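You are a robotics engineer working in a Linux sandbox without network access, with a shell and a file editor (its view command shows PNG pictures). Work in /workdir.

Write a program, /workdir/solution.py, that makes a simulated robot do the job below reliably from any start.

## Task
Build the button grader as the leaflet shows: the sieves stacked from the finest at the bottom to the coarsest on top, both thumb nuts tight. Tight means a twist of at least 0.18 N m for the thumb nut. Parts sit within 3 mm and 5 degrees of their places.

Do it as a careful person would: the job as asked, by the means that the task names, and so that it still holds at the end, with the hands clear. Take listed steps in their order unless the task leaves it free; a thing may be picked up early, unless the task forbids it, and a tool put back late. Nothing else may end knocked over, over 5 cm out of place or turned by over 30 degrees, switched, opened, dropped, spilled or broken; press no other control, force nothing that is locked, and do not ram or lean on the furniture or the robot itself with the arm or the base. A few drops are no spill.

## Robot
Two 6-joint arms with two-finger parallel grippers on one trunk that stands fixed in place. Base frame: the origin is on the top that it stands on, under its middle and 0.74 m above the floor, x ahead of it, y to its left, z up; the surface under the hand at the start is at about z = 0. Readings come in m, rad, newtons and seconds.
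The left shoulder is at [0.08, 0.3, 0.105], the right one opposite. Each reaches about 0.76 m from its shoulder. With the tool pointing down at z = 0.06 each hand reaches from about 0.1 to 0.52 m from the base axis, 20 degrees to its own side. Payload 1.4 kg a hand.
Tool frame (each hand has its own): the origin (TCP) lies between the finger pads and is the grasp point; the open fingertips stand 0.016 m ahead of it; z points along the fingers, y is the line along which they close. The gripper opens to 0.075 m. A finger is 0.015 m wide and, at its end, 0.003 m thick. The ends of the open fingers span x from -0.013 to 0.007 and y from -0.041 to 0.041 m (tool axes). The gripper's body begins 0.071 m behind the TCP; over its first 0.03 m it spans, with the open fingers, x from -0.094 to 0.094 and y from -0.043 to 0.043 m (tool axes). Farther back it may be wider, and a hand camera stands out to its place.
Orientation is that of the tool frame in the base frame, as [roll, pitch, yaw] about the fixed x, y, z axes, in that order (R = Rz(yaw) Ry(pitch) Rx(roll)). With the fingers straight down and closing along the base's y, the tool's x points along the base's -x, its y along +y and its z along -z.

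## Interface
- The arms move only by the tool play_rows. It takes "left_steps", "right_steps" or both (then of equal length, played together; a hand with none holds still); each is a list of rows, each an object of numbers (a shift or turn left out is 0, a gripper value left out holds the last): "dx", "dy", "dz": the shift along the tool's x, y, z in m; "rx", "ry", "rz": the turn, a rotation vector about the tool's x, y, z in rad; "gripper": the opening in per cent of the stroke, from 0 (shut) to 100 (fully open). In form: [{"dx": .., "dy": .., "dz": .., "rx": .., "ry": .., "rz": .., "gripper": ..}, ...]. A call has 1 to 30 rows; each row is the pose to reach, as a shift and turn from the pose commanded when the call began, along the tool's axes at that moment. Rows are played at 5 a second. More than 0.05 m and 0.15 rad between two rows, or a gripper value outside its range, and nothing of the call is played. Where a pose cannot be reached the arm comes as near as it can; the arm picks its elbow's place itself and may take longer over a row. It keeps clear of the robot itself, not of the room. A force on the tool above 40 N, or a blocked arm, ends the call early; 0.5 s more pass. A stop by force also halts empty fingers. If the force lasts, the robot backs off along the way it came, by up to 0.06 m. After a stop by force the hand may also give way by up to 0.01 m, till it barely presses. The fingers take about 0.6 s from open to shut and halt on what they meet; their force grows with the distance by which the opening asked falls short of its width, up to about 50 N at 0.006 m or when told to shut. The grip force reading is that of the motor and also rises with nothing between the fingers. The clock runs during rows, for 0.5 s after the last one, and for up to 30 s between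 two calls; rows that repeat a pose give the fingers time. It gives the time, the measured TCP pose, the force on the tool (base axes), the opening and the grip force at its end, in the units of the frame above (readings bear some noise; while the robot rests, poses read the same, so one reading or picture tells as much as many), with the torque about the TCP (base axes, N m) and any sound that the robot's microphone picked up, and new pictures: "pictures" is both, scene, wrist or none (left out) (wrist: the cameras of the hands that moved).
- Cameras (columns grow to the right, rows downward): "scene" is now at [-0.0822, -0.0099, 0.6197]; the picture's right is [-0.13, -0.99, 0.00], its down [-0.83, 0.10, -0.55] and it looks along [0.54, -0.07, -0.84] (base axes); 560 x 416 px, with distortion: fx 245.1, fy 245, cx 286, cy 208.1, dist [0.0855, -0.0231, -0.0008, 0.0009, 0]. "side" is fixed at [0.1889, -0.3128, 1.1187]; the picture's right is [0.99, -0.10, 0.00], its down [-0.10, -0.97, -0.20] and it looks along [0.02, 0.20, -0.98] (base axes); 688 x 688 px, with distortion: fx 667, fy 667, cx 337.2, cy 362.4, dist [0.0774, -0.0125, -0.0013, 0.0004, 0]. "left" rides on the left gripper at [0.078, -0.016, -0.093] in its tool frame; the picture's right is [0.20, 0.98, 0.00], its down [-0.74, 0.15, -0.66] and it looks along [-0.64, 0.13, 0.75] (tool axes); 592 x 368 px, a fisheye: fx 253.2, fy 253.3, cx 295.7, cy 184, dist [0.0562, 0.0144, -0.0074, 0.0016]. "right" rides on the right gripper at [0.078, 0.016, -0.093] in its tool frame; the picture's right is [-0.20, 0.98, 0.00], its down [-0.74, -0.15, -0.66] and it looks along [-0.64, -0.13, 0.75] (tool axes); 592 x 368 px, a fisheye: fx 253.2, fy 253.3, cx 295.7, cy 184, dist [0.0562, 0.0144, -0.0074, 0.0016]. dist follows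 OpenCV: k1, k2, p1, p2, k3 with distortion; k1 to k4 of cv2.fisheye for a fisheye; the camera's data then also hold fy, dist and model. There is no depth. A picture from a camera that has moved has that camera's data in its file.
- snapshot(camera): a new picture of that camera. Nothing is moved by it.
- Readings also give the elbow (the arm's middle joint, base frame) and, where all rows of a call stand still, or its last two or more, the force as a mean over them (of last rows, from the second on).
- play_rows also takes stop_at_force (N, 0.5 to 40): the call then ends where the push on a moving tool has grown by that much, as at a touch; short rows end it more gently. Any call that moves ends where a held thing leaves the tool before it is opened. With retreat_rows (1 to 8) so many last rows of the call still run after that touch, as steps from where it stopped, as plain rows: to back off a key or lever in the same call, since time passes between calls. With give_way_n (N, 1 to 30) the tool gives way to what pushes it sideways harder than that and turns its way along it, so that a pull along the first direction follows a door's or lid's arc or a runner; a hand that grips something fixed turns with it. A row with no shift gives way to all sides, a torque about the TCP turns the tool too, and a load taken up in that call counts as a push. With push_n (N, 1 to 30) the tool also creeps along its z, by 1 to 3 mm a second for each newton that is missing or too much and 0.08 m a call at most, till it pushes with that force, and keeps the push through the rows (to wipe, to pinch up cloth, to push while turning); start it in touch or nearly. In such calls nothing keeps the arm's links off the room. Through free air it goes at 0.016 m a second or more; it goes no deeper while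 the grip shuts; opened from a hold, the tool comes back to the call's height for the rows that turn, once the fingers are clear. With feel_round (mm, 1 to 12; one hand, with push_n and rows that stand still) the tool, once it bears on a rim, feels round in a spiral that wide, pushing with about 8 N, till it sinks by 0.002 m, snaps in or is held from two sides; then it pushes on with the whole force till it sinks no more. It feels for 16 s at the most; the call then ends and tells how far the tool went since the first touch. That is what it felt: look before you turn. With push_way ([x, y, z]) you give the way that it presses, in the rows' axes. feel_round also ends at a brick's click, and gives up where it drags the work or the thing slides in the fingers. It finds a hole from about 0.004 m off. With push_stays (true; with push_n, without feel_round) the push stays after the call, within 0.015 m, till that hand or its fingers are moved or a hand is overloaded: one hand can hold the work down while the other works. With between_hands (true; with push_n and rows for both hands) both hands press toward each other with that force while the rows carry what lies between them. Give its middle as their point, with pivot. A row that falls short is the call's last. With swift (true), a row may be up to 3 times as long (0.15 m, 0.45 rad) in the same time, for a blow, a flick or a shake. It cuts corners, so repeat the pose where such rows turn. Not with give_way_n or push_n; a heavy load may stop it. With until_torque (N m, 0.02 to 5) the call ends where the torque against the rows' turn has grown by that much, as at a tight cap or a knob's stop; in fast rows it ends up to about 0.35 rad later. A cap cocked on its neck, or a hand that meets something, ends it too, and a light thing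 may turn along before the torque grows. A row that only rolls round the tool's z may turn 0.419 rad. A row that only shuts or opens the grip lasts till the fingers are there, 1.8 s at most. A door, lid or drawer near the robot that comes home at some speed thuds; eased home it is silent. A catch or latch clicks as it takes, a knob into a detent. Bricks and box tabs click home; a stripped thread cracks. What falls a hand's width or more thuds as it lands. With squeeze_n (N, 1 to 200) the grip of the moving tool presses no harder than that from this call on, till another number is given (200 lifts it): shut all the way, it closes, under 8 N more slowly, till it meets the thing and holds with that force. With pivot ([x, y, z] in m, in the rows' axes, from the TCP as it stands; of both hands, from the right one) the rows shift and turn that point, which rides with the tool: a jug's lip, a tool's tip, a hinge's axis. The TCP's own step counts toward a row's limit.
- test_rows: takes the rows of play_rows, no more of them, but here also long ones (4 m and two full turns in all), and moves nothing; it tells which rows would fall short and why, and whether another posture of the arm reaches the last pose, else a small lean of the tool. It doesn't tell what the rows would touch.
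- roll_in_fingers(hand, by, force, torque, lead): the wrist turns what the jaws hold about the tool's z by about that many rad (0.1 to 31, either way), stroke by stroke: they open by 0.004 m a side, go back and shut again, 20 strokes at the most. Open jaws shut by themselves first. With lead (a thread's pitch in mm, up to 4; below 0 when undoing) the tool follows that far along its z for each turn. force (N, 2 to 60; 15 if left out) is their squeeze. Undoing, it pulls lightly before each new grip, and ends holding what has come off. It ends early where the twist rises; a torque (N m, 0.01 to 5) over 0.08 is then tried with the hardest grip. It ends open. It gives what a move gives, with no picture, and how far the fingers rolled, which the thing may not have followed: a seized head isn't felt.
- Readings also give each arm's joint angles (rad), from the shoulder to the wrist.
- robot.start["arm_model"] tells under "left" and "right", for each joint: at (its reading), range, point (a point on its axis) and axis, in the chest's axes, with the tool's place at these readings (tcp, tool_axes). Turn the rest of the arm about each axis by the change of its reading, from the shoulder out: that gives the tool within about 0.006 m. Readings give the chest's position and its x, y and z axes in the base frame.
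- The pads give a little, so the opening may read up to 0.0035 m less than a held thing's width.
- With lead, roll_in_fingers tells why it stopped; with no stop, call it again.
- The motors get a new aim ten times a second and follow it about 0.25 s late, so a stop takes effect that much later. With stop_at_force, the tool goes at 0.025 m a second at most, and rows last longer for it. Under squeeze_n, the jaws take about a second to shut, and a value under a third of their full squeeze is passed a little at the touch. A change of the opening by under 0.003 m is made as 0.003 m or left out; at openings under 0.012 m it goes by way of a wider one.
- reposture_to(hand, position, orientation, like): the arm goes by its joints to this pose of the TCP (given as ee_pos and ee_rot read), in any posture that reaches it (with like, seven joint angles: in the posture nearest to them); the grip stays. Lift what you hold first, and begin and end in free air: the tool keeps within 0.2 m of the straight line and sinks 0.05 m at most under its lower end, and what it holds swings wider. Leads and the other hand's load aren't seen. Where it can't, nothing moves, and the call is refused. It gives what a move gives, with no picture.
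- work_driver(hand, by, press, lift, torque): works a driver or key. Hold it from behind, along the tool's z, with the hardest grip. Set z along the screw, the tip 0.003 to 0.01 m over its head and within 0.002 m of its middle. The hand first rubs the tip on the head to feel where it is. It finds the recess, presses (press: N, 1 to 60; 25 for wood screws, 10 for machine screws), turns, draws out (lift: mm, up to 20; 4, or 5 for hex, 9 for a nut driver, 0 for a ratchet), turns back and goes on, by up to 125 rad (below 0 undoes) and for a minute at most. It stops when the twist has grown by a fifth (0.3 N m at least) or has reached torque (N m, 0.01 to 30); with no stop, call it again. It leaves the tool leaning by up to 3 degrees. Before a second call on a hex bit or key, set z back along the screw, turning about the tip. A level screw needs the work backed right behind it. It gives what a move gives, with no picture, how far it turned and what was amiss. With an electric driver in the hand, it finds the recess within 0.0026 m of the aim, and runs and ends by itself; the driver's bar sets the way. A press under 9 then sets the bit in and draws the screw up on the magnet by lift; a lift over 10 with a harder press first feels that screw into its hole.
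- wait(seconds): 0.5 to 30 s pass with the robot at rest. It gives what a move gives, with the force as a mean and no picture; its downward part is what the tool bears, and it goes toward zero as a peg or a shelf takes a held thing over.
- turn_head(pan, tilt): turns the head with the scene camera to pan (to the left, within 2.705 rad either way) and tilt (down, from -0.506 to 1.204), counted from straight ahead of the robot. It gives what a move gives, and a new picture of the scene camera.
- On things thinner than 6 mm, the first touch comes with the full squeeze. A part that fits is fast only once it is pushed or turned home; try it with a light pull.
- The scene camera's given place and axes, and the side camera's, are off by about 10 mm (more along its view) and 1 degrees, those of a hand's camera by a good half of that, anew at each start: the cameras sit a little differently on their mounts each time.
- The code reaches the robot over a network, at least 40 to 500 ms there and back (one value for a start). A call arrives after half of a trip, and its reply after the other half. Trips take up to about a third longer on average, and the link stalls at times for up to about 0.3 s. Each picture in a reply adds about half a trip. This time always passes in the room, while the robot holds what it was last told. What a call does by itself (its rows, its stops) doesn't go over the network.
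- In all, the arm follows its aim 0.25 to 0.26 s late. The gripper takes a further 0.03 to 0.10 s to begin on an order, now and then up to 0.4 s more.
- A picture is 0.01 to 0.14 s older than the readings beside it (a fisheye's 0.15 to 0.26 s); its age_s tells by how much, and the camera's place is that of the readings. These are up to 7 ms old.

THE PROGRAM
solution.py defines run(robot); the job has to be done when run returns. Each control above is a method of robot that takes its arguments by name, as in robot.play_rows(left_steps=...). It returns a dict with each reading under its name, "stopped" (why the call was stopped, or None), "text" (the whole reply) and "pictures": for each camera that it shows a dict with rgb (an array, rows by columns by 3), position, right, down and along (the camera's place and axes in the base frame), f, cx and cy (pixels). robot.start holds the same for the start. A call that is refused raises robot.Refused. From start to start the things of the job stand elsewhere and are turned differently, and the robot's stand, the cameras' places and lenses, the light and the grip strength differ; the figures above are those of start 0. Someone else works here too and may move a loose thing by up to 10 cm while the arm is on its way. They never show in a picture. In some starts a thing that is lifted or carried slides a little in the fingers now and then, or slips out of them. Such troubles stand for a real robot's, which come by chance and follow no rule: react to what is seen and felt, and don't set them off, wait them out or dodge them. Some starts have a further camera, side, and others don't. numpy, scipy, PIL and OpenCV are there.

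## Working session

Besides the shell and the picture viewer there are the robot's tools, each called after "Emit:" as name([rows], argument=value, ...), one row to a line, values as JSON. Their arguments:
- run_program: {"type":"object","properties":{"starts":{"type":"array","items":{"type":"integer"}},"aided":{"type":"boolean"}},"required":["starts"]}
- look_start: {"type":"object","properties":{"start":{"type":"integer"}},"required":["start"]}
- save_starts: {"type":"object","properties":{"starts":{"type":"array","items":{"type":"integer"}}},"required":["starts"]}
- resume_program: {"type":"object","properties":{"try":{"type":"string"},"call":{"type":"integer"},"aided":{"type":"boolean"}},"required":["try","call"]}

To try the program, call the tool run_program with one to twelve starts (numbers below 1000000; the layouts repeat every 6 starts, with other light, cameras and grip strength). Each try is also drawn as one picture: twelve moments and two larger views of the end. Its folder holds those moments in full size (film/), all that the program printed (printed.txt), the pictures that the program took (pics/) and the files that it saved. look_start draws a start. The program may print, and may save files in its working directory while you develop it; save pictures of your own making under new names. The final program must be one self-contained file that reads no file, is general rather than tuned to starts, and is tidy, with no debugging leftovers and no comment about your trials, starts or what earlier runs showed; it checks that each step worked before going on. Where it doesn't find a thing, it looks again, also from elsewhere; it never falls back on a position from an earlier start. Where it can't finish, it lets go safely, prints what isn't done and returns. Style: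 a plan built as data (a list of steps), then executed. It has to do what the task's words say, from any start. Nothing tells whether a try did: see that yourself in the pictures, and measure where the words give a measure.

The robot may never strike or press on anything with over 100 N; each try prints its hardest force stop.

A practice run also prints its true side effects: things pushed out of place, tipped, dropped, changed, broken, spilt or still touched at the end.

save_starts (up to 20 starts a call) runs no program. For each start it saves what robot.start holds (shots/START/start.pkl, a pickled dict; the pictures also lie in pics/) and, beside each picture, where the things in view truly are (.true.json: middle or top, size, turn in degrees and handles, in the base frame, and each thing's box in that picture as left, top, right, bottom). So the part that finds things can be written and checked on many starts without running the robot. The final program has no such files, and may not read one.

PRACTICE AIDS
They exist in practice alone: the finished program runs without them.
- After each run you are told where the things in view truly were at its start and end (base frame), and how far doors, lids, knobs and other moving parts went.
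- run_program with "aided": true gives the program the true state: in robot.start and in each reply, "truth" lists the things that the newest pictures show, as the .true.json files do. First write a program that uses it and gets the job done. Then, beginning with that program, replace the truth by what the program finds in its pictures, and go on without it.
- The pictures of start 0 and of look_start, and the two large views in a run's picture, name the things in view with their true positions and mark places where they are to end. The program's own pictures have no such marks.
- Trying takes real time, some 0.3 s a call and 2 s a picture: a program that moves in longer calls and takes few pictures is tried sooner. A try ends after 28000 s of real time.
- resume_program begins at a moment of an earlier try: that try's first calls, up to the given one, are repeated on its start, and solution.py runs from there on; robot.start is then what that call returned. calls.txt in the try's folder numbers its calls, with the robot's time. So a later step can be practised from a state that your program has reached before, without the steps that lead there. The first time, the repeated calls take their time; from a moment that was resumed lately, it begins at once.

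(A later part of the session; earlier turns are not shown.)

```bash
cd /workdir; cat src/e_scene.py
```

```text
# ---------------------------------------------------------------- where everything is

STATES = 6 * 21
FOUND = 0.45
STARTS = np.random.default_rng(0).normal(size=(100, 8))
OFFSET_SPREAD = np.array([1.0, 2.0, 3.0, 3.0, 2.5, 2.5]) * DEG
PLAY_SPREAD = np.array([0.22, 0.25, 0.35, 0.4, 0.35, 0.4]) * DEG
TABLE_FROM, TABLE_TO, CELL = np.array([0.0, -0.72]), np.array([0.7, 0.72]), 2 * MM


class Filter:
    """A Kalman filter whose state is handed out in blocks of six."""

    def __init__(self):
        self.x, self.P, self.used = np.zeros(STATES), np.zeros((STATES, STATES)), 0

    def allot(self, deviations):
        at = slice(self.used, self.used + 6)
        self.used += 6
        self.loosen(at, deviations)
        return at

    def loosen(self, at, deviations):
        self.P[at, at] += np.diag(np.square(deviations))

    def fade(self, at, kept, deviations):
        self.x[at] *= kept
        self.P[at] *= np.reshape(kept, (-1, 1))
        self.P[:, at] *= kept
        self.loosen(at, deviations * np.sqrt(1 - np.square(kept)))

    def whiten(self, slopes):
        """How slopes @ state, and the whole state, follow from six independent unknowns of deviation 1."""
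        shared = self.P @ slopes.T
        variances, axes = np.linalg.eigh(slopes @ shared)
        deviations = np.sqrt(np.maximum(variances, 1e-12))
        return axes * deviations, shared @ axes / deviations


class Ground:
    pose = np.eye(4)
    slopes = np.zeros((6, STATES))


class Hand:
    """The true place of an arm's tool: its readings, a constant offset of each joint, and a play that comes and goes."""

    def __init__(self, estimate, arm):
        self.arm = arm
        self.offset, self.play = estimate.allot(OFFSET_SPREAD), estimate.allot(PLAY_SPREAD)
        arm.offset, arm.play = estimate.x[self.offset], estimate.x[self.play]

    @property
    def pose(self):
        return self.arm.tool

    @property
    def slopes(self):
        T, J = (a[0] for a in self.arm.chain.jacobian(self.arm.joints))
        slopes = np.zeros((6, STATES))
        slopes[:, self.offset] = slopes[:, self.play] = adjoint(pose(T[:3, 3])) @ J
        return slopes


class Frame:
    """A pose that is estimated relative to a parent."""

    def __init__(self, estimate):
        self.estimate, self.at = estimate, estimate.allot(np.zeros(6))
        self.parent, self.nominal = None, np.eye(4)

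    @property
    def local(self):
        return self.nominal @ twist(self.estimate.x[self.at])

    @property
    def pose(self):
        return self.parent.pose @ self.local

    @property
    def slopes(self):
        slopes = self.parent.slopes.copy()
        slopes[:, self.at] += adjoint(self.pose)
        return slopes

    def put(self, parent, local, deviations):
        self.parent, self.nominal = parent, local
        self.estimate.fade(self.at, np.zeros(6), deviations)

    def loosen(self, deviations):
        self.estimate.loosen(self.at, deviations)

    def hang_on(self, parent, yaw=0.0):
        """Stay in place, with axes turned by yaw, but ride with another parent from now on."""
        T, change = self.pose @ flat(0, 0, 0, yaw), np.eye(STATES)
        change[self.at] = adjoint(inverse(T)) @ (self.slopes - parent.slopes)
        self.estimate.P = change @ self.estimate.P @ change.T
        self.estimate.x[self.at] = 0
        self.parent, self.nominal = parent, inverse(parent.pose) @ T

    def expect(self, local, deviations):
        """Take it as known that the pose is near this one."""
        shared = self.estimate.P[:, self.at]
        gain = shared @ np.linalg.inv(shared[self.at] + np.diag(np.square(deviations)))
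        self.estimate.x += gain @ twist_of(inverse(self.local) @ local)
        self.estimate.P -= gain @ shared.T


class Camera(Frame):
    def __init__(self, estimate):
        super().__init__(estimate)
        self.cast = np.zeros(2, np.float32)


class Thing(Frame):
    def __init__(self, estimate, name, shape):
        super().__init__(estimate)
        self.name, self.shape, self.known = name, shape, False


class Fingers:
    """The edges of a hand's own fingers, by which its camera is calibrated."""

    EDGES = np.array([[[[6.6, -2.8, 15.3], [7.0, -7.5, -11.6]], [[7.0, -7.5, -11.6], [7.1, -25.5, -54.0]],
                       [[7.1, -25.5, -54.0], [6.1, -25.8, -61.1]], [[-4.2, 0.7, 16.1], [-52.8, -2.5, -38.4]]],
                      [[[7.0, 3.5, 12.3], [7.4, 7.4, -11.9]], [[7.4, 7.4, -11.9], [7.0, 23.3, -49.1]],
                       [[7.0, 23.3, -49.1], [5.8, 24.2, -68.5]], [[-4.1, -0.5, 15.2], [-52.5, 2.4, -38.6]]]]) * MM
    HULLS = [np.array([[7, 0, 16], [7, 3, 16], [-4, 0, 16], [-4, 3, 16], [7, 7.5, -12], [7, 0, -12], [-30, 0, -12], [-30, 7.5, -12]]) * MM,
             np.array([[7, 7.5, -12], [7, 0, -12], [-30, 0, -12], [7, 26, -54], [7, 26, -71], [7, 0, -71], [-53, 0, -38],
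                       [-95, 0, -56], [-60, 0, -71], [-50, 26, -60]]) * MM]
    PLATE = np.array([[7, -62, -65], [7, 62, -65], [7, -62, -95], [7, 62, -95], [-60, -62, -65], [-60, 62, -65]]) * MM
    ORIGIN = np.array([-1.4, 0, 0]) * MM

    def __init__(self, hand):
        self.hand, self.shape = hand, self

    @property
    def pose(self):
        return self.hand.pose

    @property
    def slopes(self):
        return self.hand.slopes

    def outline(self, eye):
        arm, rows = self.hand.arm, []
        for way, edges in zip((-1, 1), self.EDGES):
            for (a, b), count, out in zip(edges, (8, 14, 4, 14), (way, way, way, -way)):
                rows += [[p + (0, way * arm.opening / 2, 0), (b - a) / count, (0, out, 0)] for p in between(0.85 * a + 0.15 * b, 0.15 * a + 0.85 * b, count)]
        rows = np.array(rows) * (1, arm.side, 1)
        return rows[:, 0] + self.ORIGIN, rows[:, 1], rows[:, 2], np.tile(np.r_[COLOURS["finger"], FINGER], (len(rows), 1))

    def hulls(self):
        return [self.PLATE] + [(hull + self.ORIGIN + (0, self.hand.arm.opening / 2, 0)) * (1, way, 1) for hull in self.HULLS for way in (-1, 1)]


class Trace:
    """The part of a thing's outline that a view should show."""

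    def __init__(self, view, thing, others):
        T, C = thing.pose, view.camera.pose
        points, steps, outs, marks = thing.shape.outline(apply(inverse(T), C[:3, 3]))
        points = apply(T, points)
        pixels, slopes = view.lens.slopes(apply(inverse(C), points))
        slopes = slopes @ C[:3, :3].T
        along, out = (np.einsum("nkj,nj->nk", slopes, v @ T[:3, :3].T) for v in (steps, outs))
        normals = unit(along[:, ::-1] * (1, -1))
        normals *= np.sign((normals * out).sum(1, keepdims=True))
        keep = view.shows(pixels) & ~hidden(C[:3, 3], points, others)
        push = np.einsum("nk,nkj->nj", normals, slopes)
        self.pixels, self.normals, self.marks = pixels[keep], normals[keep], marks[keep]
        self.rows = np.hstack([push, np.cross(points, push)])[keep]
        self.weights = (np.minimum(1.0, norm(along) / 4) * np.where(points[:, 2] < 1.5 * MM, 0.15, 1.0))[keep]
        self.share = keep.mean()
        self.slopes = thing.slopes - view.camera.slopes


def consensus(rows, guess, spots, worth, weights, reach):
    """From several starts, the unknowns that put rows @ unknowns on the best of the spots round a guess.

    Gives them, their covariance, and the share of the rows that have found an edge."""
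    share, spots, eye = weights / weights.sum(), spots + guess[:, None], np.eye(rows.shape[1])
    weights = share * min(weights.sum(), 16.0) / 0.35 ** 2
    scatter = np.linalg.cholesky(np.linalg.inv(eye + rows.T @ (share[:, None] * rows) * (4.0 / reach) ** 2))
    unknowns = np.linalg.solve(eye + rows.T @ (weights[:, None] * rows), rows.T @ (weights * guess))
    unknowns = unknowns + np.vstack([0 * eye[0], STARTS[:int(8 * max(0, reach - 3))] @ scatter.T])
    for width in np.geomspace(max(0.8, reach / 4), 0.8, 6):
        misses = spots - (unknowns @ rows.T)[..., None]
        fits = worth / (1 + (misses / width) ** 2)
        nearest = fits.argmax(2)[..., None]
        fit, miss = (np.take_along_axis(a, nearest, 2)[..., 0] for a in (fits, misses))
        pulls = weights * np.sqrt(fit) / (1 + (miss / width) ** 2) * (0.8 / width) ** 2
        certainty = eye + np.einsum("kn,ni->kin", pulls, rows) @ rows
        step = np.linalg.solve(certainty, ((pulls * miss) @ rows - unknowns)[..., None])[..., 0]
        unknowns = unknowns + step
    best = np.argmax(60 * fit @ share - 0.5 * (unknowns ** 2).sum(1))
    return unknowns[best], np.linalg.inv(certainty[best]), ((fit[best] > 0) & (np.abs(miss[best]) < 1.2)) @ share


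def hidden(eye, points, things):
    blocked = np.zeros(len(points), bool)
    for thing in things:
        T = inverse(thing.pose)
        blocked |= thing.shape.blocks(apply(T, eye), apply(T, points))
    return blocked


class Scene:
    """Keeps the cameras' calibration and the parts' poses, and fits them to the outlines in pictures."""

    def __init__(self, arms):
        self.estimate = Filter()
        self.hands = {name: Hand(self.estimate, arm) for name, arm in arms.items()}
        self.cameras = {name: Camera(self.estimate) for name in HANDS + ("scene",)}
        for name, hand in self.hands.items():
            self.cameras[name].put(hand, hand.arm.mount, spread(6, 10, 0.7, 0.7))
        shapes = {"base": BASE, **SIEVES, "bar": BAR, "lid": LID, "pan": PAN,
                  "nut 1": NUT, "nut 2": NUT, "washer 1": WASHER, "washer 2": WASHER}
        self.things = {name: Thing(self.estimate, name, shape) for name, shape in shapes.items()}
        self.base = self.things["base"]

    def moved(self, arm, travel):
        play = self.hands[arm.name].play
        self.estimate.fade(play, np.exp(-travel / (20 * DEG)), PLAY_SPREAD)
        self.estimate.loosen(play, 0.5 * np.minimum(travel, BACKLASH + 0.05 * DEG))

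    def known(self):
        return [thing for thing in self.things.values() if thing.known]

    def placed(self):
        return [thing for thing in self.things.values() if thing.parent is not None]

    def view(self, name, picture):
        camera = self.cameras[name]
        if name == "scene":
            given = pose(picture["position"], nearest_rotation(np.column_stack([picture[k] for k in ("right", "down", "along")])))
            if camera.parent is None or not np.allclose(given, camera.nominal, atol=MM):
                camera.put(Ground, given, spread(8, 14, 0.9, 0.9))
        view = View(picture, camera)
        for other, hand in self.hands.items():
            centres, radii = balls(hand.arm, hand.arm.joints, hand.arm.opening)
            if other == name:
                for hull in Fingers(hand).hulls():
                    view.cover_hull(apply(inverse(camera.local), hull), 3)
            own = ARM_BALLS if other == name else slice(None)
            view.cover_balls(centres[0, own], radii[own] + 4 * MM)
        view.expose()
        return view

    def in_front(self, view, thing):
        """The other things that may hide some of this one."""
        eye = view.camera.pose[:3, 3]

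        def cone(t):
            middle = apply(t.pose, UP * t.shape.height / 2) - eye
            size = np.hypot(t.shape.radius, t.shape.height / 2)
            return unit(middle), np.arcsin(size / norm(middle)) if size < norm(middle) else np.pi

        way, width = cone(thing)
        return [t for t in self.known() if t is not thing and np.arccos(np.clip(cone(t)[0] @ way, -1, 1)) < width + cone(t)[1]]

    def best_shift(self, view, trace, radius):
        step = max(1.5, radius / 9)
        shifts = step * np.mgrid[-9:10, -9:10].reshape(2, -1).T
        shifts = shifts[norm(shifts) <= radius]
        some = slice(None, None, 1 + len(trace.pixels) // 70)
        pixels = trace.pixels[some] + shifts[:, None]
        score = (view.contrast(pixels, trace.normals[some], trace.marks[some], max(1.5, 0.7 * step)) * view.shows(pixels)) @ trace.weights[some]
        return shifts[np.argmax(score * (1 - 0.2 * (norm(shifts) / radius) ** 2))], step

    def align(self, view, thing, others, reaches, shift=np.zeros(2)):
        """Fit the state to a thing's edges; gives the share of them that is there, and the change of the covariance."""
        x = self.estimate.x
        prior = x.copy()
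        for reach in reaches:
            trace = Trace(view, thing, others)
            if len(trace.pixels) < 8:
                return 0.0, 0.0
            root, effect = self.estimate.whiten(trace.slopes)
            spots, worth = view.edges(trace.pixels + shift, trace.normals, trace.marks, reach)
            guess, shift = trace.rows @ trace.slopes @ (x - prior) + trace.normals @ shift, np.zeros(2)
            blurs = 0.3 * np.stack([trace.marks[:, 7] != CREASE, trace.marks[:, 7] == CREASE], 1)
            unknowns, doubt, support = consensus(np.c_[trace.rows @ root, blurs], guess, spots, worth, trace.weights, reach)
            x[:] = prior + effect @ unknowns[:6]
        return support, effect @ (np.eye(6) - doubt[:6, :6]) @ effect.T

    def resemblance(self, view, thing, others):
        """How well the faces of a thing have their colours, at the worst."""
        T, eye, worst = thing.pose, view.camera.pose[:3, 3], 1.0
        for solid in thing.shape.solids:
            points = apply(T, solid.face)
            pixels = view.pixels(points)
            seen = view.shows(pixels) & ~hidden(eye, points, others + [thing])
            if seen.mean() > 0.4 and solid.top < 0.1:
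                worst = min(worst, view.likeness(sample(view.rgb, pixels[seen]), solid.tint).mean())
        return worst

    def match(self, view, thing, widest=60.0, keep=True):
        """Look for a thing where it should be; gives a score from 0 to 1, or None if the view cannot show it."""
        others = self.in_front(view, thing)
        trace = Trace(view, thing, others)
        if trace.weights.sum() < 5 or len(trace.pixels) < 10:
            return None
        scatter = trace.rows @ trace.slopes
        radius = min(widest, 2 + 3.5 * np.sqrt(((scatter @ self.estimate.P) * scatter).sum(1).mean()))
        shift, step = self.best_shift(view, trace, radius)
        prior = self.estimate.x.copy()
        support, change = self.align(view, thing, others, [min(radius, 4 + np.ptp(trace.pixels, axis=0).max() / 16, 16.0), 3.0, 2.0], shift)
        score = support * min(1.0, 2.5 * self.resemblance(view, thing, others))
        if keep and score > FOUND:
            self.estimate.P -= change
        else:
            self.estimate.x[:] = prior
        return score if score > FOUND or trace.share > 0.5 else None

    def observe(self, view, search=False):
        """Fit all that a view shows; gives the scores. Loose things that are gone from their places are sought again."""
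        scores = {thing: self.match(view, thing) for thing in self.known()}
        scores = {thing: score for thing, score in scores.items() if score is not None}
        gone = [thing for thing, score in scores.items() if score < 0.25 and thing.parent is Ground and thing is not self.base]
        for thing in gone:
            self.lose(thing)
        for thing in self.things.values():
            if not thing.known and (search or thing in gone):
                scores[thing] = self.search(view, thing)
        return scores

    def lose(self, thing):
        """Mark a thing as to be sought; till it is found, its last place counts as taken."""
        thing.put(Ground, flat(*thing.pose[:2, 3], 0.0, yaw_of(thing.pose)), np.zeros(6))
        thing.known = False

    def calibrate(self, name, picture):
        """Fit a hand camera's mount to the fingers, seen against a plain background."""
        view, prior = View(picture, self.cameras[name]), self.estimate.x.copy()
        view.expose()
        support, change = self.align(view, Fingers(self.hands[name]), [], [36.0, 28.0, 20.0, 12.0, 8.0, 5.0, 3.0, 2.0])
        if support > 0.7:
            self.estimate.P -= change
        else:
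            self.estimate.x[:] = prior
        return support

    def plan_view(self, view, height):
        """The picture as seen from above at a height, and the cells of it that nothing known takes up."""
        grid = np.stack(np.meshgrid(*(np.arange(a, b, CELL) for a, b in zip(TABLE_FROM, TABLE_TO)), [height], indexing="ij"), -1)[:, :, 0]
        pixels, eye = view.pixels(grid), view.camera.pose[:3, 3]
        free = view.clear.copy()
        for thing in self.known():
            for solid in thing.shape.solids:
                hull = np.clip(view.pixels(apply(thing.pose, solid.creases[::3, 0])), -4000, 4000)
                cv2.fillConvexPoly(free, cv2.convexHull(np.round(hull).astype(np.int32)), 0)
        usable = (norm(grid[..., :2] - eye[:2]) < 2.5 * (eye[2] - height)) & (norm(grid[..., :2]) > 0.08)
        for hand in self.hands.values():
            usable &= (np.abs(grid[..., :2] - hand.arm.chain.foot) > (0.05, 0.115)).any(-1)
        return grid, sample(view.rgb, pixels), (sample(free, np.round(pixels)) > 0) & usable

    def balance(self, view):
        """Take a camera's colour cast from the table top."""
        _, rgb, free = self.plan_view(view, 0.0)
        off = hue_of(rgb[free]) - TABLE_HUE
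        off = off[norm(off) < 0.045]
        if len(off) > 2000:
            view.camera.cast = np.median(off, axis=0).astype(np.float32)

    def candidates(self, view, shape, count=3):
        solid = shape.solids[0]
        grid, rgb, free = self.plan_view(view, solid.top)
        likeness = (view.likeness(rgb, solid.tint) * free).astype(np.float32)
        reach = int(shape.radius / CELL) + 10
        around = np.stack(np.meshgrid(*[np.arange(-reach, reach + 1) * CELL] * 2, [solid.top - HAIR], indexing="ij"), -1)[:, :, 0]
        yaws, scores = np.arange(0, shape.period + 1e-3, 7.5 * DEG), []
        for yaw in yaws:
            distance = solid.distance(apply(flat(0, 0, 0, -yaw), around))
            face, halo = distance < 0.5 * MM, (distance > 6 * MM) & (distance < 16 * MM)
            scores.append(cv2.filter2D(likeness, -1, face / face.sum() - 0.8 * halo / halo.sum(), borderType=cv2.BORDER_CONSTANT))
        border = (distance > 4 * MM) & (norm(around[..., :2]) > shape.solids[0].face[:, 0].max() * (not shape.period))
        table, seen = (cv2.filter2D(layer.astype(np.float32), -1, border / border.sum(), borderType=cv2.BORDER_CONSTANT)
                       for layer in (view.likeness(rgb, COLOURS["table"]) * free, free))
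        score, found = np.max(scores, axis=0) * (table > 0.35 * seen + 0.08), []
        while len(found) < count and score.max() > 0.12:
            at = np.unravel_index(score.argmax(), score.shape)
            found.append(flat(*grid[at][:2], 0.0, yaws[np.argmax([s[at] for s in scores])]))
            score[norm(grid - grid[at]) < 0.02] = 0
        return found

    def search(self, view, thing):
        """Look for a lost thing all over the table; gives the score with which it was found, or 0."""
        best, vague = (0.62, None), spread(25, 0.1, 0.1, 6 if thing.shape.period else 0)
        parent, local = thing.parent, thing.local
        for guess in self.candidates(view, thing.shape):
            thing.put(Ground, guess, vague)
            best = max(best, (self.match(view, thing, 8.0, keep=False) or 0.0, guess), key=lambda b: b[0])
        if best[1] is None:
            thing.put(parent, local, np.zeros(6))
            return 0.0
        thing.put(Ground, best[1], vague)
        thing.known = True
        return self.match(view, thing, 8.0) or 0.0
```

```bash
cd /workdir; cat src/f_space.py src/g_work.py src/h_plan.py
```

```text
# ---------------------------------------------------------------- keeping clear

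FINGER_BALLS = np.array([(x, thick / 2, z, r) for z, thick, r, xs in (
    (13, 3, 3, (-1.5, 4)), (7, 4, 3.5, (-8, -2, 4)), (-2, 6, 4.5, (-16, -7, 3)), (-13, 8, 5.5, (-26, -17, -8, 2)),
    (-27, 13, 8, (-36, -25, -13, -1)), (-43, 20, 11, (-55, -38, -21, -4)), (-61, 25, 13, (-84, -65, -46, -26, -6)))
    for x in xs]) * MM
GRIPPER_BALLS = np.array([(x, y, -82, 14) for x in (-83, -58, -31, -5) for y in (-30, 0, 30)]
                         + [(-44, 0, z, 31) for z in (-112, -137, -162, -187)] + [(-82, 0, -102, 16)]
                         + [(x, -x / 6, -124, 9) for x in (-5, 13, 31, 49, 67)] + [(92, -16, -117, 21)]) * MM
ARM_BALLS = slice(0, 21)


def arm_balls(chain):
    """Balls round an arm's links at its reference posture: the link of each, its centre and its radius."""
    foot, shoulder, elbow, wrist, swivel, _ = chain.points
    forearm, pitch, ahead = unit(wrist - elbow), chain.axes[2], chain.axes[4]
    crook = elbow + 0.06 * (0.24 * forearm + 0.97 * np.cross(forearm, pitch))
    return ([(0, foot * (1, 1, 0) + 0.03 * UP, 0.05), (0, shoulder, 0.055)]
            + [(1, p, 0.037) for p in between(shoulder, elbow, 7)[1:-1]] + [(1, elbow, 0.055)]
            + [(2, p, 0.036) for p in between(crook, wrist, 9)[:-1]] + [(2, wrist, 0.042)]
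            + [(3, (wrist + swivel) / 2, 0.036), (3, swivel + 0.01 * ahead, 0.036), (3, swivel + 0.036 * ahead, 0.038),
               (4, swivel - 0.04 * ahead, 0.036)])


def balls(arm, q, opening):
    """Centres of the balls round an arm and its hand, for each posture, and their radii."""
    links, centres, radii = map(np.array, zip(*arm_balls(arm.chain)))
    finger = FINGER_BALLS + (0, opening / 2, 0, 0)
    hand = np.vstack([finger, finger * (1, -1, 1, 1), GRIPPER_BALLS * (1, arm.side, 1, 1)])
    links = np.r_[links, np.full(len(hand), 5)]
    centres = np.vstack([centres, apply(arm.chain.tool, hand[:, :3])])
    frames = arm.chain.links(q)[:, links]
    return np.einsum("nkab,kb->nka", frames[..., :3, :3], centres) + frames[..., :3, 3], np.r_[radii, hand[:, 3]]


class Space:
    """Tells how near an arm comes to anything, and finds ways round."""

    MARGIN = 20 * MM
    WALL_X = 0.7
    POLE = [((0.0, 0.0, 0.0), 0.055)] + [(p, 0.04) for p in between((0, 0, 0.05), (-0.07, 0, 0.65), 14)]

    def __init__(self, scene):
        self.scene = scene
        self.random = np.random.default_rng(0)

    def body(self, arm, q, opening):
        """The balls round an arm and round what it holds."""
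        centres, radii = balls(arm, q, opening)
        if arm.held:
            points = apply(arm.held.local, arm.held.shape.corners[::1 + len(arm.held.shape.corners) // 90])
            T = arm.chain.forward(np.atleast_2d(q))
            centres = np.hstack([centres, np.einsum("nab,kb->nka", T[:, :3, :3], points) + T[:, None, :3, 3]])
            radii = np.r_[radii, np.full(len(points), 3 * MM)]
        return centres, radii

    def gauge(self, arm, q, opening, ignore=None, alone=False):
        """For each posture: the least gap to anything, and how far out the arm leans toward the leaflet's side."""
        centres, radii = balls(arm, q, opening) if ignore else self.body(arm, q, opening)
        centres, radii = centres[:, 2:], radii[2:]
        x, z = centres[..., 0], centres[..., 2]
        gaps = np.minimum(z + (self.MARGIN * (radii < 6 * MM) if ignore else 0), self.WALL_X - x)
        for thing in self.scene.placed():
            if thing is not ignore and not isinstance(thing.parent, Hand):
                local = apply(inverse(thing.pose), centres)
                near = (norm(local[..., :2]) < thing.shape.radius + 0.09) & (local[..., 2] < thing.shape.height + 0.09)
                gaps[near] = np.minimum(gaps[near], thing.shape.distance(local[near]))
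        fixed = [np.r_[centre, radius] for centre, radius in self.POLE]
        for hand in self.scene.hands.values():
            if hand.arm is not arm:
                others, sizes = self.body(hand.arm, hand.arm.rest if alone else hand.arm.joints, hand.arm.opening)
                fixed += list(np.c_[others[0], np.maximum(sizes, 12 * MM) + 12 * MM][(sizes > 8 * MM) | (np.arange(len(sizes)) % 4 == 0)])
        fixed = np.array(fixed)
        gaps = np.minimum(gaps, (cdist(centres.reshape(-1, 3), fixed[:, :3]) - fixed[:, 3]).min(1).reshape(gaps.shape))
        outer = centres[:, ARM_BALLS.stop - 2:]
        gaps[:, ARM_BALLS.stop - 2:] = np.minimum(gaps[:, ARM_BALLS.stop - 2:], np.hypot(
            norm(outer[..., :2] - arm.chain.foot), np.maximum(outer[..., 2] - 0.11, 0)) - 0.055)
        gaps[:, ARM_BALLS.stop - 2:] = np.minimum(gaps[:, ARM_BALLS.stop - 2:], norm(outer[:, :, None] - centres[:, None, :4]).min(2) - 0.04)
        return (gaps - radii).min(1), np.where(z - radii < 0.29, x + radii - 0.6 * z, 0).max(1)

    def waypoints(self, arm, ends, count):
        """Postures near and above the way between two others."""
        T, poses = arm.chain.forward(ends), []
        headings = np.arctan2(-T[:, 0, 1], T[:, 1, 1])
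        tilts = np.arctan2(T[:, 0, 2] * np.cos(headings) + T[:, 1, 2] * np.sin(headings), -T[:, 2, 2])
        for _ in range(count):
            t, wide = np.clip(self.random.uniform(-0.5, 1.5), 0, 1), self.random.uniform(0.2, 1.0)
            position = T[0, :3, 3] * (1 - t) + T[1, :3, 3] * t + wide * self.random.normal(0, (0.08, 0.08, 0))
            position[2] = min(0.4, position[2] + wide * self.random.uniform(-0.02, 0.25))
            heading = headings[0] + t * wrap(headings[1] - headings[0]) + wide * self.random.normal(0, 0.3)
            poses.append(tool_pose(position, heading, max(tilts[0] + t * (tilts[1] - tilts[0]), 3.0 * (position[2] - 0.13))))
        q, room = arm.reach(np.array(poses))
        return q[room > 3 * DEG]

    def route(self, arm, goal, opening):
        """A joint path from where the arm is to a posture."""
        ends, lever = np.array([arm.joints, goal]), np.array([0.35, 0.35, 0.3, 0.2, 0.2, 0.1])
        gaps, leans = self.gauge(arm, ends, opening)

        def free(q):
            gap, lean = self.gauge(arm, q, opening)
            needed = np.minimum(self.MARGIN, (gaps - 2 * MM + 0.1 * cdist(q * lever, ends * lever)).min(1))
            return (gap > needed) & (lean < max(0.42, leans.max() + 0.01))

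        def passable(a, b):
            return free(between(a, b, int(3 + norm((a - b) * lever) / 0.012))).all()

        if passable(*ends):
            return [goal]
        for count in (120, 300, 600):
            nodes = self.waypoints(arm, ends, count)
            nodes = np.vstack([ends, nodes[free(nodes)]])
            costs, sound = cdist(nodes * lever, nodes * lever) + 0.03, set()
            for _ in range(count):
                way, previous = [1], dijkstra(costs, indices=0, return_predecessors=True)[1]
                while way[0] > 0:
                    way.insert(0, previous[way[0]])
                if way[0] < 0:
                    break
                for leg in zip(way, way[1:]):
                    if leg not in sound and not passable(*nodes[list(leg)]):
                        costs[leg] = costs[leg[::-1]] = np.inf
                        break
                    sound.add(leg)
                else:
                    return list(nodes[way[1:]])
        raise Trouble(f"there is no clear way for the {arm.name} hand")

    def merit(self, arm, poses, opening, ignore=None, alone=False, outmost=0.42):
        """How good tool poses are for working: at most 2, and below 0 where the arm cannot be."""
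        if not len(poses):
            return np.zeros(0)
        q, room = arm.reach(np.array(poses))
        merit, able = np.full(len(q), -1.0), room > 2.5 * DEG
        if able.any():
            gap, lean = self.gauge(arm, q[able], opening, ignore, alone)
            worth = np.sqrt(np.clip(gap / self.MARGIN, 0, 1)) + np.sqrt(np.minimum(room[able] / (15 * DEG), 1))
            merit[able] = np.where(gap > 3 * MM, worth / (1 + np.maximum(lean - outmost, 0) / 0.03), -1.0)
        return merit


# ---------------------------------------------------------------- the work

PAD = np.array([-0.5, 0.0, 12.0]) * MM
HOVER = 60 * MM


class Hold:
    """How a kind of part is gripped: where, how wide open, how hard, and what the opening then reads; in mm and N."""

    def __init__(self, height, opening, width, squeeze=200, rim=0.0, along=(0,)):
        self.opening, self.width, self.squeeze = opening * MM, np.array(width) * MM, squeeze
        self.spots = [np.array([x, y, height]) * MM for x in along for y in {rim, -rim}]
        self.centred = not rim

    def grips(self):
        return [(tilt, tool_pose(spot, 0.0, tilt) @ pose(-PAD)) for spot in self.spots for tilt in np.arange(15, 46, 5) * DEG]


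HOLDS = {PAN: Hold(15, 24, (1.5, 9), rim=48.5), LID: Hold(18, 46, (19, 28)), BAR: Hold(8.5, 50, (23, 31), along=(0, -20, -40)),
         WASHER: Hold(7.5, 44, (17, 26), squeeze=12), NUT: Hold(9.5, 54, (27, 35)),
         **{shape: Hold(19, 24, (1.5, 9), rim=48.5) for shape in SIEVES.values()}}


class Seat:
    """Where a part belongs on the base, how far it slides in, and the radius of its edge that leads; in mm."""

    def __init__(self, height, depth, edge=0.0, x=0.0, aim=1.2, yaw=3.0):
        self.local = flat(x * MM, 0.0, height * MM)
        self.depth, self.edge, self.within = depth * MM, edge * MM, spread(aim, 2.0, 1.2, yaw)
        self.stages = [(depth + 22, 6, 2.5), (depth + 4, 6, 2.5), (depth - 4, 6, 2.5), (depth - 4, 6, -2), (-1, 0, -2), (-2, 0, 0)]

    def way(self, grip):
        return np.array([0.0, np.sign(grip[1, 3]), 0.0]) if abs(grip[1, 3]) > 0.02 else np.array([-1.0, 0.0, 0.0])

    def at(self, yaw, way, height=0.0, lean=0.0, back=0.0):
        """The part with its leading edge at a height, leaning that way, and drawn back from it; in mm and degrees."""
        edge = self.edge * way
        return (self.local @ flat(0, 0, 0, yaw) @ pose(edge + (height * UP - back * way) * MM, turn(lean * DEG * np.cross(UP, way)))
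                @ pose(-edge))


class Worker:
    def __init__(self, robot):
        self.robot, self.body = robot, Body(robot)
        self.arms = self.body.arms
        self.scene = Scene(self.arms)
        self.space = Space(self.scene)
        self.things, self.base = self.scene.things, self.scene.base
        self.body.on_move = self.scene.moved

    # ---- moving

    def other(self, arm):
        return self.arms[HANDS[1 - HANDS.index(arm.name)]]

    def go(self, arm, target, opening=None):
        goal, room = arm.reach(target)
        if room < -2 * DEG:
            raise Trouble(f"the {arm.name} hand cannot reach that far")
        path = self.space.route(arm, goal, max(arm.opening, opening or 0.0))
        self.body.follow(arm, path, 0.7 if arm.held else 1.0, opening)
        if self.body.stopped:
            raise Trouble(f"the {arm.name} arm was stopped: {self.body.stopped}")

    def park(self, arm):
        if np.abs(arm.joints - arm.rest).max() > 5 * DEG:
            self.go(arm, arm.chain.forward(arm.rest))

    def vantage(self, arm, point, distance, heading=None, tilts=(-10, 0, 10, 20, 30, 40)):
        """A tool pose from which the hand's camera has a point in the open part of its picture, or None."""
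        natural = np.arctan2(*(point[:2] - arm.chain.foot)[::-1])
        sight = arm.mount[:3, 3] + distance * np.array([-np.sin(24 * DEG), 0, np.cos(24 * DEG)])
        ways = [(tilt, turned) for tilt in np.array(tilts) * DEG for turned in np.arange(-60, 61, 15) * DEG]
        poses = [tool_pose(point, natural + turned, tilt) @ pose(-sight) for tilt, turned in ways]
        merit = self.space.merit(arm, poses, FULL_OPENING)
        wished = 0.0 if heading is None else wrap(heading - natural)
        liking = [m - 0.6 * abs(turned - wished) - 0.8 * abs(tilt - tilts[0] * DEG) for m, (tilt, turned) in zip(merit, ways)]
        best = np.argmax(np.where(merit > 1.4, liking, -np.inf))
        return poses[best] if merit[best] > 1.4 else None

    # ---- looking

    def snap(self, name):
        return self.body.take(self.robot.snapshot(camera=name))["pictures"][name]

    def look(self, *names, search=False):
        """Update everything from new pictures; gives each thing's best score."""
        self.body.take(self.robot.wait(seconds=0.5))
        scores = {}
        for name in names:
            view = self.scene.view(name, self.snap(name))
            if search:
                self.scene.balance(view)
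            for thing, score in self.scene.observe(view, search).items():
                scores[thing] = max(score, scores.get(thing, 0.0))
        return scores

    def calibrate(self):
        for arm in self.arms.values():
            lifted = tool_pose(np.r_[arm.chain.foot + (0.3, 0), 0.3], 0.0, 45 * DEG)
            self.body.line(arm, lifted, 1.0)
            for heading in (0.0, -0.3, 0.3, 0.6):
                self.go(arm, tool_pose(np.r_[arm.chain.foot + (0.34, 0), 0.36], heading * arm.side, 85 * DEG))
                supports = []
                for opening in (FULL_OPENING, 0.04):
                    self.body.grip(arm, opening)
                    self.body.take(self.robot.wait(seconds=0.5))
                    supports.append(self.scene.calibrate(arm.name, self.snap(arm.name)))
                if min(supports) > 0.8:
                    break
            else:
                raise Trouble(f"the {arm.name} camera does not show its fingers clearly")

    def tour(self):
        """Visit places all over the table with the hand cameras, and yield after each look."""
        for reach, bearings, distance in ((0.3, (-50, 0, 45), 0.26), (0.17, (-60, 30), 0.22), (0.42, (-35, 0, 30), 0.22),
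                                          (0.28, (-80, -25, 20, 75), 0.2)):
            for bearing in bearings:
                for arm in self.arms.values():
                    a = bearing * arm.side * DEG
                    self.park(self.other(arm)) if bearing < -30 and self.other(arm).tool[1, 3] * arm.side > -0.25 else None
                    target = self.vantage(arm, np.r_[arm.chain.foot + reach * np.array([np.cos(a), np.sin(a)]), 0.0], distance)
                    if target is not None and not arm.held:
                        self.go(arm, target, FULL_OPENING)
                        self.look(arm.name, search=True)
                        yield

    def survey(self):
        self.body.take(self.robot.turn_head(pan=0.0, tilt=1.0))
        self.look("scene", search=True)
        if not self.base.known:
            raise Trouble("the base is not in view")
        for count, _ in enumerate(self.tour()):
            if count >= 5 and all(thing.known for thing in self.things.values()):
                return

    def find(self, thing):
        if not thing.known:
            self.look("scene", search=True)
        if not thing.known and not any(thing.known for _ in self.tour()):
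            raise Trouble(f"the {thing.name} is nowhere to be seen")

    # ---- taking and placing

    def best_turn(self, arm, thing, poses_at, outmost):
        """The merit and the best turn of a part's axes, given the tool poses needed for each turn."""
        yaws = np.arange(0, 2 * np.pi, thing.shape.period or 15 * DEG)
        poses = np.array([poses_at(yaw) for yaw in yaws])
        T = poses[:, 0]
        turned = wrap(np.arctan2(-T[:, 0, 1], T[:, 1, 1]) - np.arctan2(*(T[:, :2, 3] - arm.chain.foot).T[::-1]))
        merit, some = np.full(len(yaws), -9.0), np.abs(turned) < 110 * DEG
        found = self.space.merit(arm, poses[some].reshape(-1, 4, 4), HOLDS[thing.shape].opening, thing, True, outmost)
        found = found.reshape(some.sum(), poses.shape[1]).min(1)
        merit[some] = np.where(found > 0, found - 0.15 * np.abs(turned[some]), -9.0)
        return merit.max(), yaws[merit.argmax()]

    def choose(self, thing, seat):
        """The best arm and grip, and the turns of the part's axes where it is taken and where it is put."""
        best, lying, base = (0.0, None), thing.pose, self.base.pose
        outmost = max(0.42, apply(lying, thing.shape.corners)[:, 0].max() + 0.01)
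        for arm in self.arms.values():
            for tilt, grip in HOLDS[thing.shape].grips():
                stages = (seat.stages[0], seat.stages[2], (12,))
                take, first = self.best_turn(arm, thing, lambda yaw: [
                    raised(lying @ flat(0, 0, 0, yaw) @ grip, lift) for lift in (0.0, HOVER)], outmost)
                put, last = self.best_turn(arm, thing, lambda yaw: [
                    raised(base @ seat.at(yaw, seat.way(grip), *stage) @ grip, 10 * MM * (stage is stages[1])) for stage in stages], outmost)
                worth = take + 1.5 * put - 0.5 * abs(tilt - 27 * DEG) - 4 * abs(grip[0, 3]) + 2 * arm.side * lying[1, 3]
                best = max(best, (worth, (arm, grip, first, last)), key=lambda b: b[0])
        if best[1] is None:
            raise Trouble(f"no hand can bring the {thing.name} to its place")
        return best[1]

    def pick(self, thing, seat):
        """Take a part; gives the arm, and the turn at which the part is to be put."""
        hold = HOLDS[thing.shape]
        self.find(thing)
        arm, grip, yaw, final = self.choose(thing, seat)
        thing.hang_on(thing.parent, yaw)
        self.park(self.other(arm))
        self.go(arm, raised(thing.pose @ grip, HOVER), hold.opening)
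        above = thing.shape.height - apply(grip, PAD)[2] + 14 * MM
        for height in (above, 0.0, 0.0):
            thing.loosen(spread(1.0, 0, 0, 0.5 * bool(thing.shape.period)))
            before = thing.pose
            if self.look(arm.name).get(thing, 0.0) < FOUND or norm(thing.pose[:3, 3] - before[:3, 3]) > 0.02:
                self.scene.lose(thing) if norm(thing.pose[:3, 3] - before[:3, 3]) < 0.02 else None
                raise Trouble(f"the {thing.name} is no longer where it was")
            target = raised(thing.pose @ grip, height)
            if norm(target[:3, 3] - arm.tool[:3, 3]) > 5 * MM:
                self.body.line(arm, target)
            if height == 0.0:
                self.body.settle(arm, target, spread(1.0, 1.0, 1.2, 1.5), point=PAD)
        self.body.grip(arm, 0.0, hold.squeeze)
        if not hold.width[0] < arm.opening < hold.width[1]:
            raise Trouble(f"the fingers missed the {thing.name}")
        arm.held = thing
        thing.hang_on(self.scene.hands[arm.name])
        thing.loosen(spread(2.0, 0.7, 2.0, 1.5) if hold.centred else spread(4.0, 2.0, 2.5, 0.0))
        if hold.centred:
            square = inverse(grip)[:3, :3]
            lean = turn_of(square.T @ thing.local[:3, :3])[1]
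            thing.expect(pose(thing.local[:3, 3] * (1, 0, 1), square @ turn((0, lean, 0))), np.array([1, 0.4 * MM, 1, 0.5 * DEG, 1, 0.3 * DEG]))
        self.body.line(arm, raised(arm.tool, HOVER))
        self.watch(arm)
        return arm, final

    def watch(self, arm, *names):
        """Look at the held part, which may have slid in the fingers."""
        thing, hold = arm.held, HOLDS[arm.held.shape]
        for doubt in (0.1, 3.0, 8.0):
            if not hold.width[0] < arm.opening < hold.width[1]:
                break
            thing.loosen(spread(doubt, doubt, doubt, 0.0))
            if self.look(arm.name, *names).get(thing, 0.0) > FOUND:
                return
        raise Trouble(f"the {thing.name} is no longer seen in the fingers")

    def place(self, arm, seat, yaw):
        """Bring the held part into its seat, low edge first, and keep hold of it."""
        thing = arm.held
        way = seat.way(inverse(thing.local))
        edge = seat.edge * way

        def aim(*stage):
            return self.base.pose @ seat.at(yaw, way, *stage) @ inverse(thing.local)

        def miss(*stage):
            return miss_of(arm.tool, aim(*stage), apply(thing.local, edge))

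        self.go(arm, aim(*seat.stages[0]))
        self.watch(arm, "scene")
        for _ in range(4):
            self.body.line(arm, aim(*seat.stages[1]), 0.3)
            for _ in range(5):
                self.watch(arm)
                self.note("hover", miss(*seat.stages[1]))
                if close(miss(*seat.stages[1]), seat.within):
                    break
                self.body.settle(arm, aim(*seat.stages[1]), 0.7 * seat.within, 4, apply(thing.local, edge))
            for stage in seat.stages[2:]:
                self.body.line(arm, aim(*stage), 0.15, free=False)
                self.note("stage", miss(*stage), arm.force)
            thing.loosen(spread(1.0, 1.0, 3.0, 0.0))
            self.base.loosen(spread(0.7, 0.0, 0.0, 0.3))
            self.watch(arm)
            rest = miss_of(thing.pose, self.base.pose @ seat.at(yaw, way))
            self.note("down", rest)
            if close(rest, spread(2.5, 1.5, 2.0, 4.0)):
                return
        raise Trouble(f"the {thing.name} does not go into its place")

    def release(self, arm, seat):
        thing, hold = arm.held, HOLDS[arm.held.shape]
        self.body.grip(arm, hold.opening - 6 * MM)
        arm.held = None
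        thing.hang_on(self.base)
        thing.loosen(spread(1.0, 1.0, 1.5, 0.5))
        self.body.line(arm, raised(arm.tool, 30 * MM))
        score = self.look(arm.name).get(thing, 0.0)
        miss = miss_of(thing.local, seat.local)
        self.note("released", miss, score)
        if score < FOUND or not close(np.r_[miss[:5], 0.0], spread(2.5, 1.5, 2.0, 1.0)):
            raise Trouble(f"the {thing.name} does not sit right")
        thing.expect(seat.local @ flat(0, 0, 0, yaw_of(thing.local)), spread(0.8, 0.1, 0.1, 5.0))

    def install(self, name, seat):
        arm, yaw = self.pick(self.things[name], seat)
        self.place(arm, seat, yaw)
        self.release(arm, seat)

    def note(self, *what):
        pass


# ---------------------------------------------------------------- the plan

PLAN = [
    ("calibrate the hand cameras", Worker.calibrate),
    ("find the parts", Worker.survey),
    ("set the pan into the ring", Worker.install, "pan", Seat(8, 4, 50)),
    *((f"stack the {tint} sieve", Worker.install, tint, Seat(28 + 24 * k, SPIGOT, 45.7)) for k, tint in enumerate(SIEVE_COLOURS)),
    ("put the lid on", Worker.install, "lid", Seat(172, SPIGOT, 45.7)),
    ("lay the bar over the posts", Worker.install, "bar", Seat(SHOULDER, 35, yaw=0.4)),
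    ("put on the first washer", Worker.install, "washer 1", Seat(216, 21, x=-POST_X)),
    ("put on the second washer", Worker.install, "washer 2", Seat(216, 21, x=POST_X)),
]


def execute(worker, steps):
    for what, action, *arguments in steps:
        action(worker, *arguments)


def run(robot):
    execute(Worker(robot), PLAN)
```

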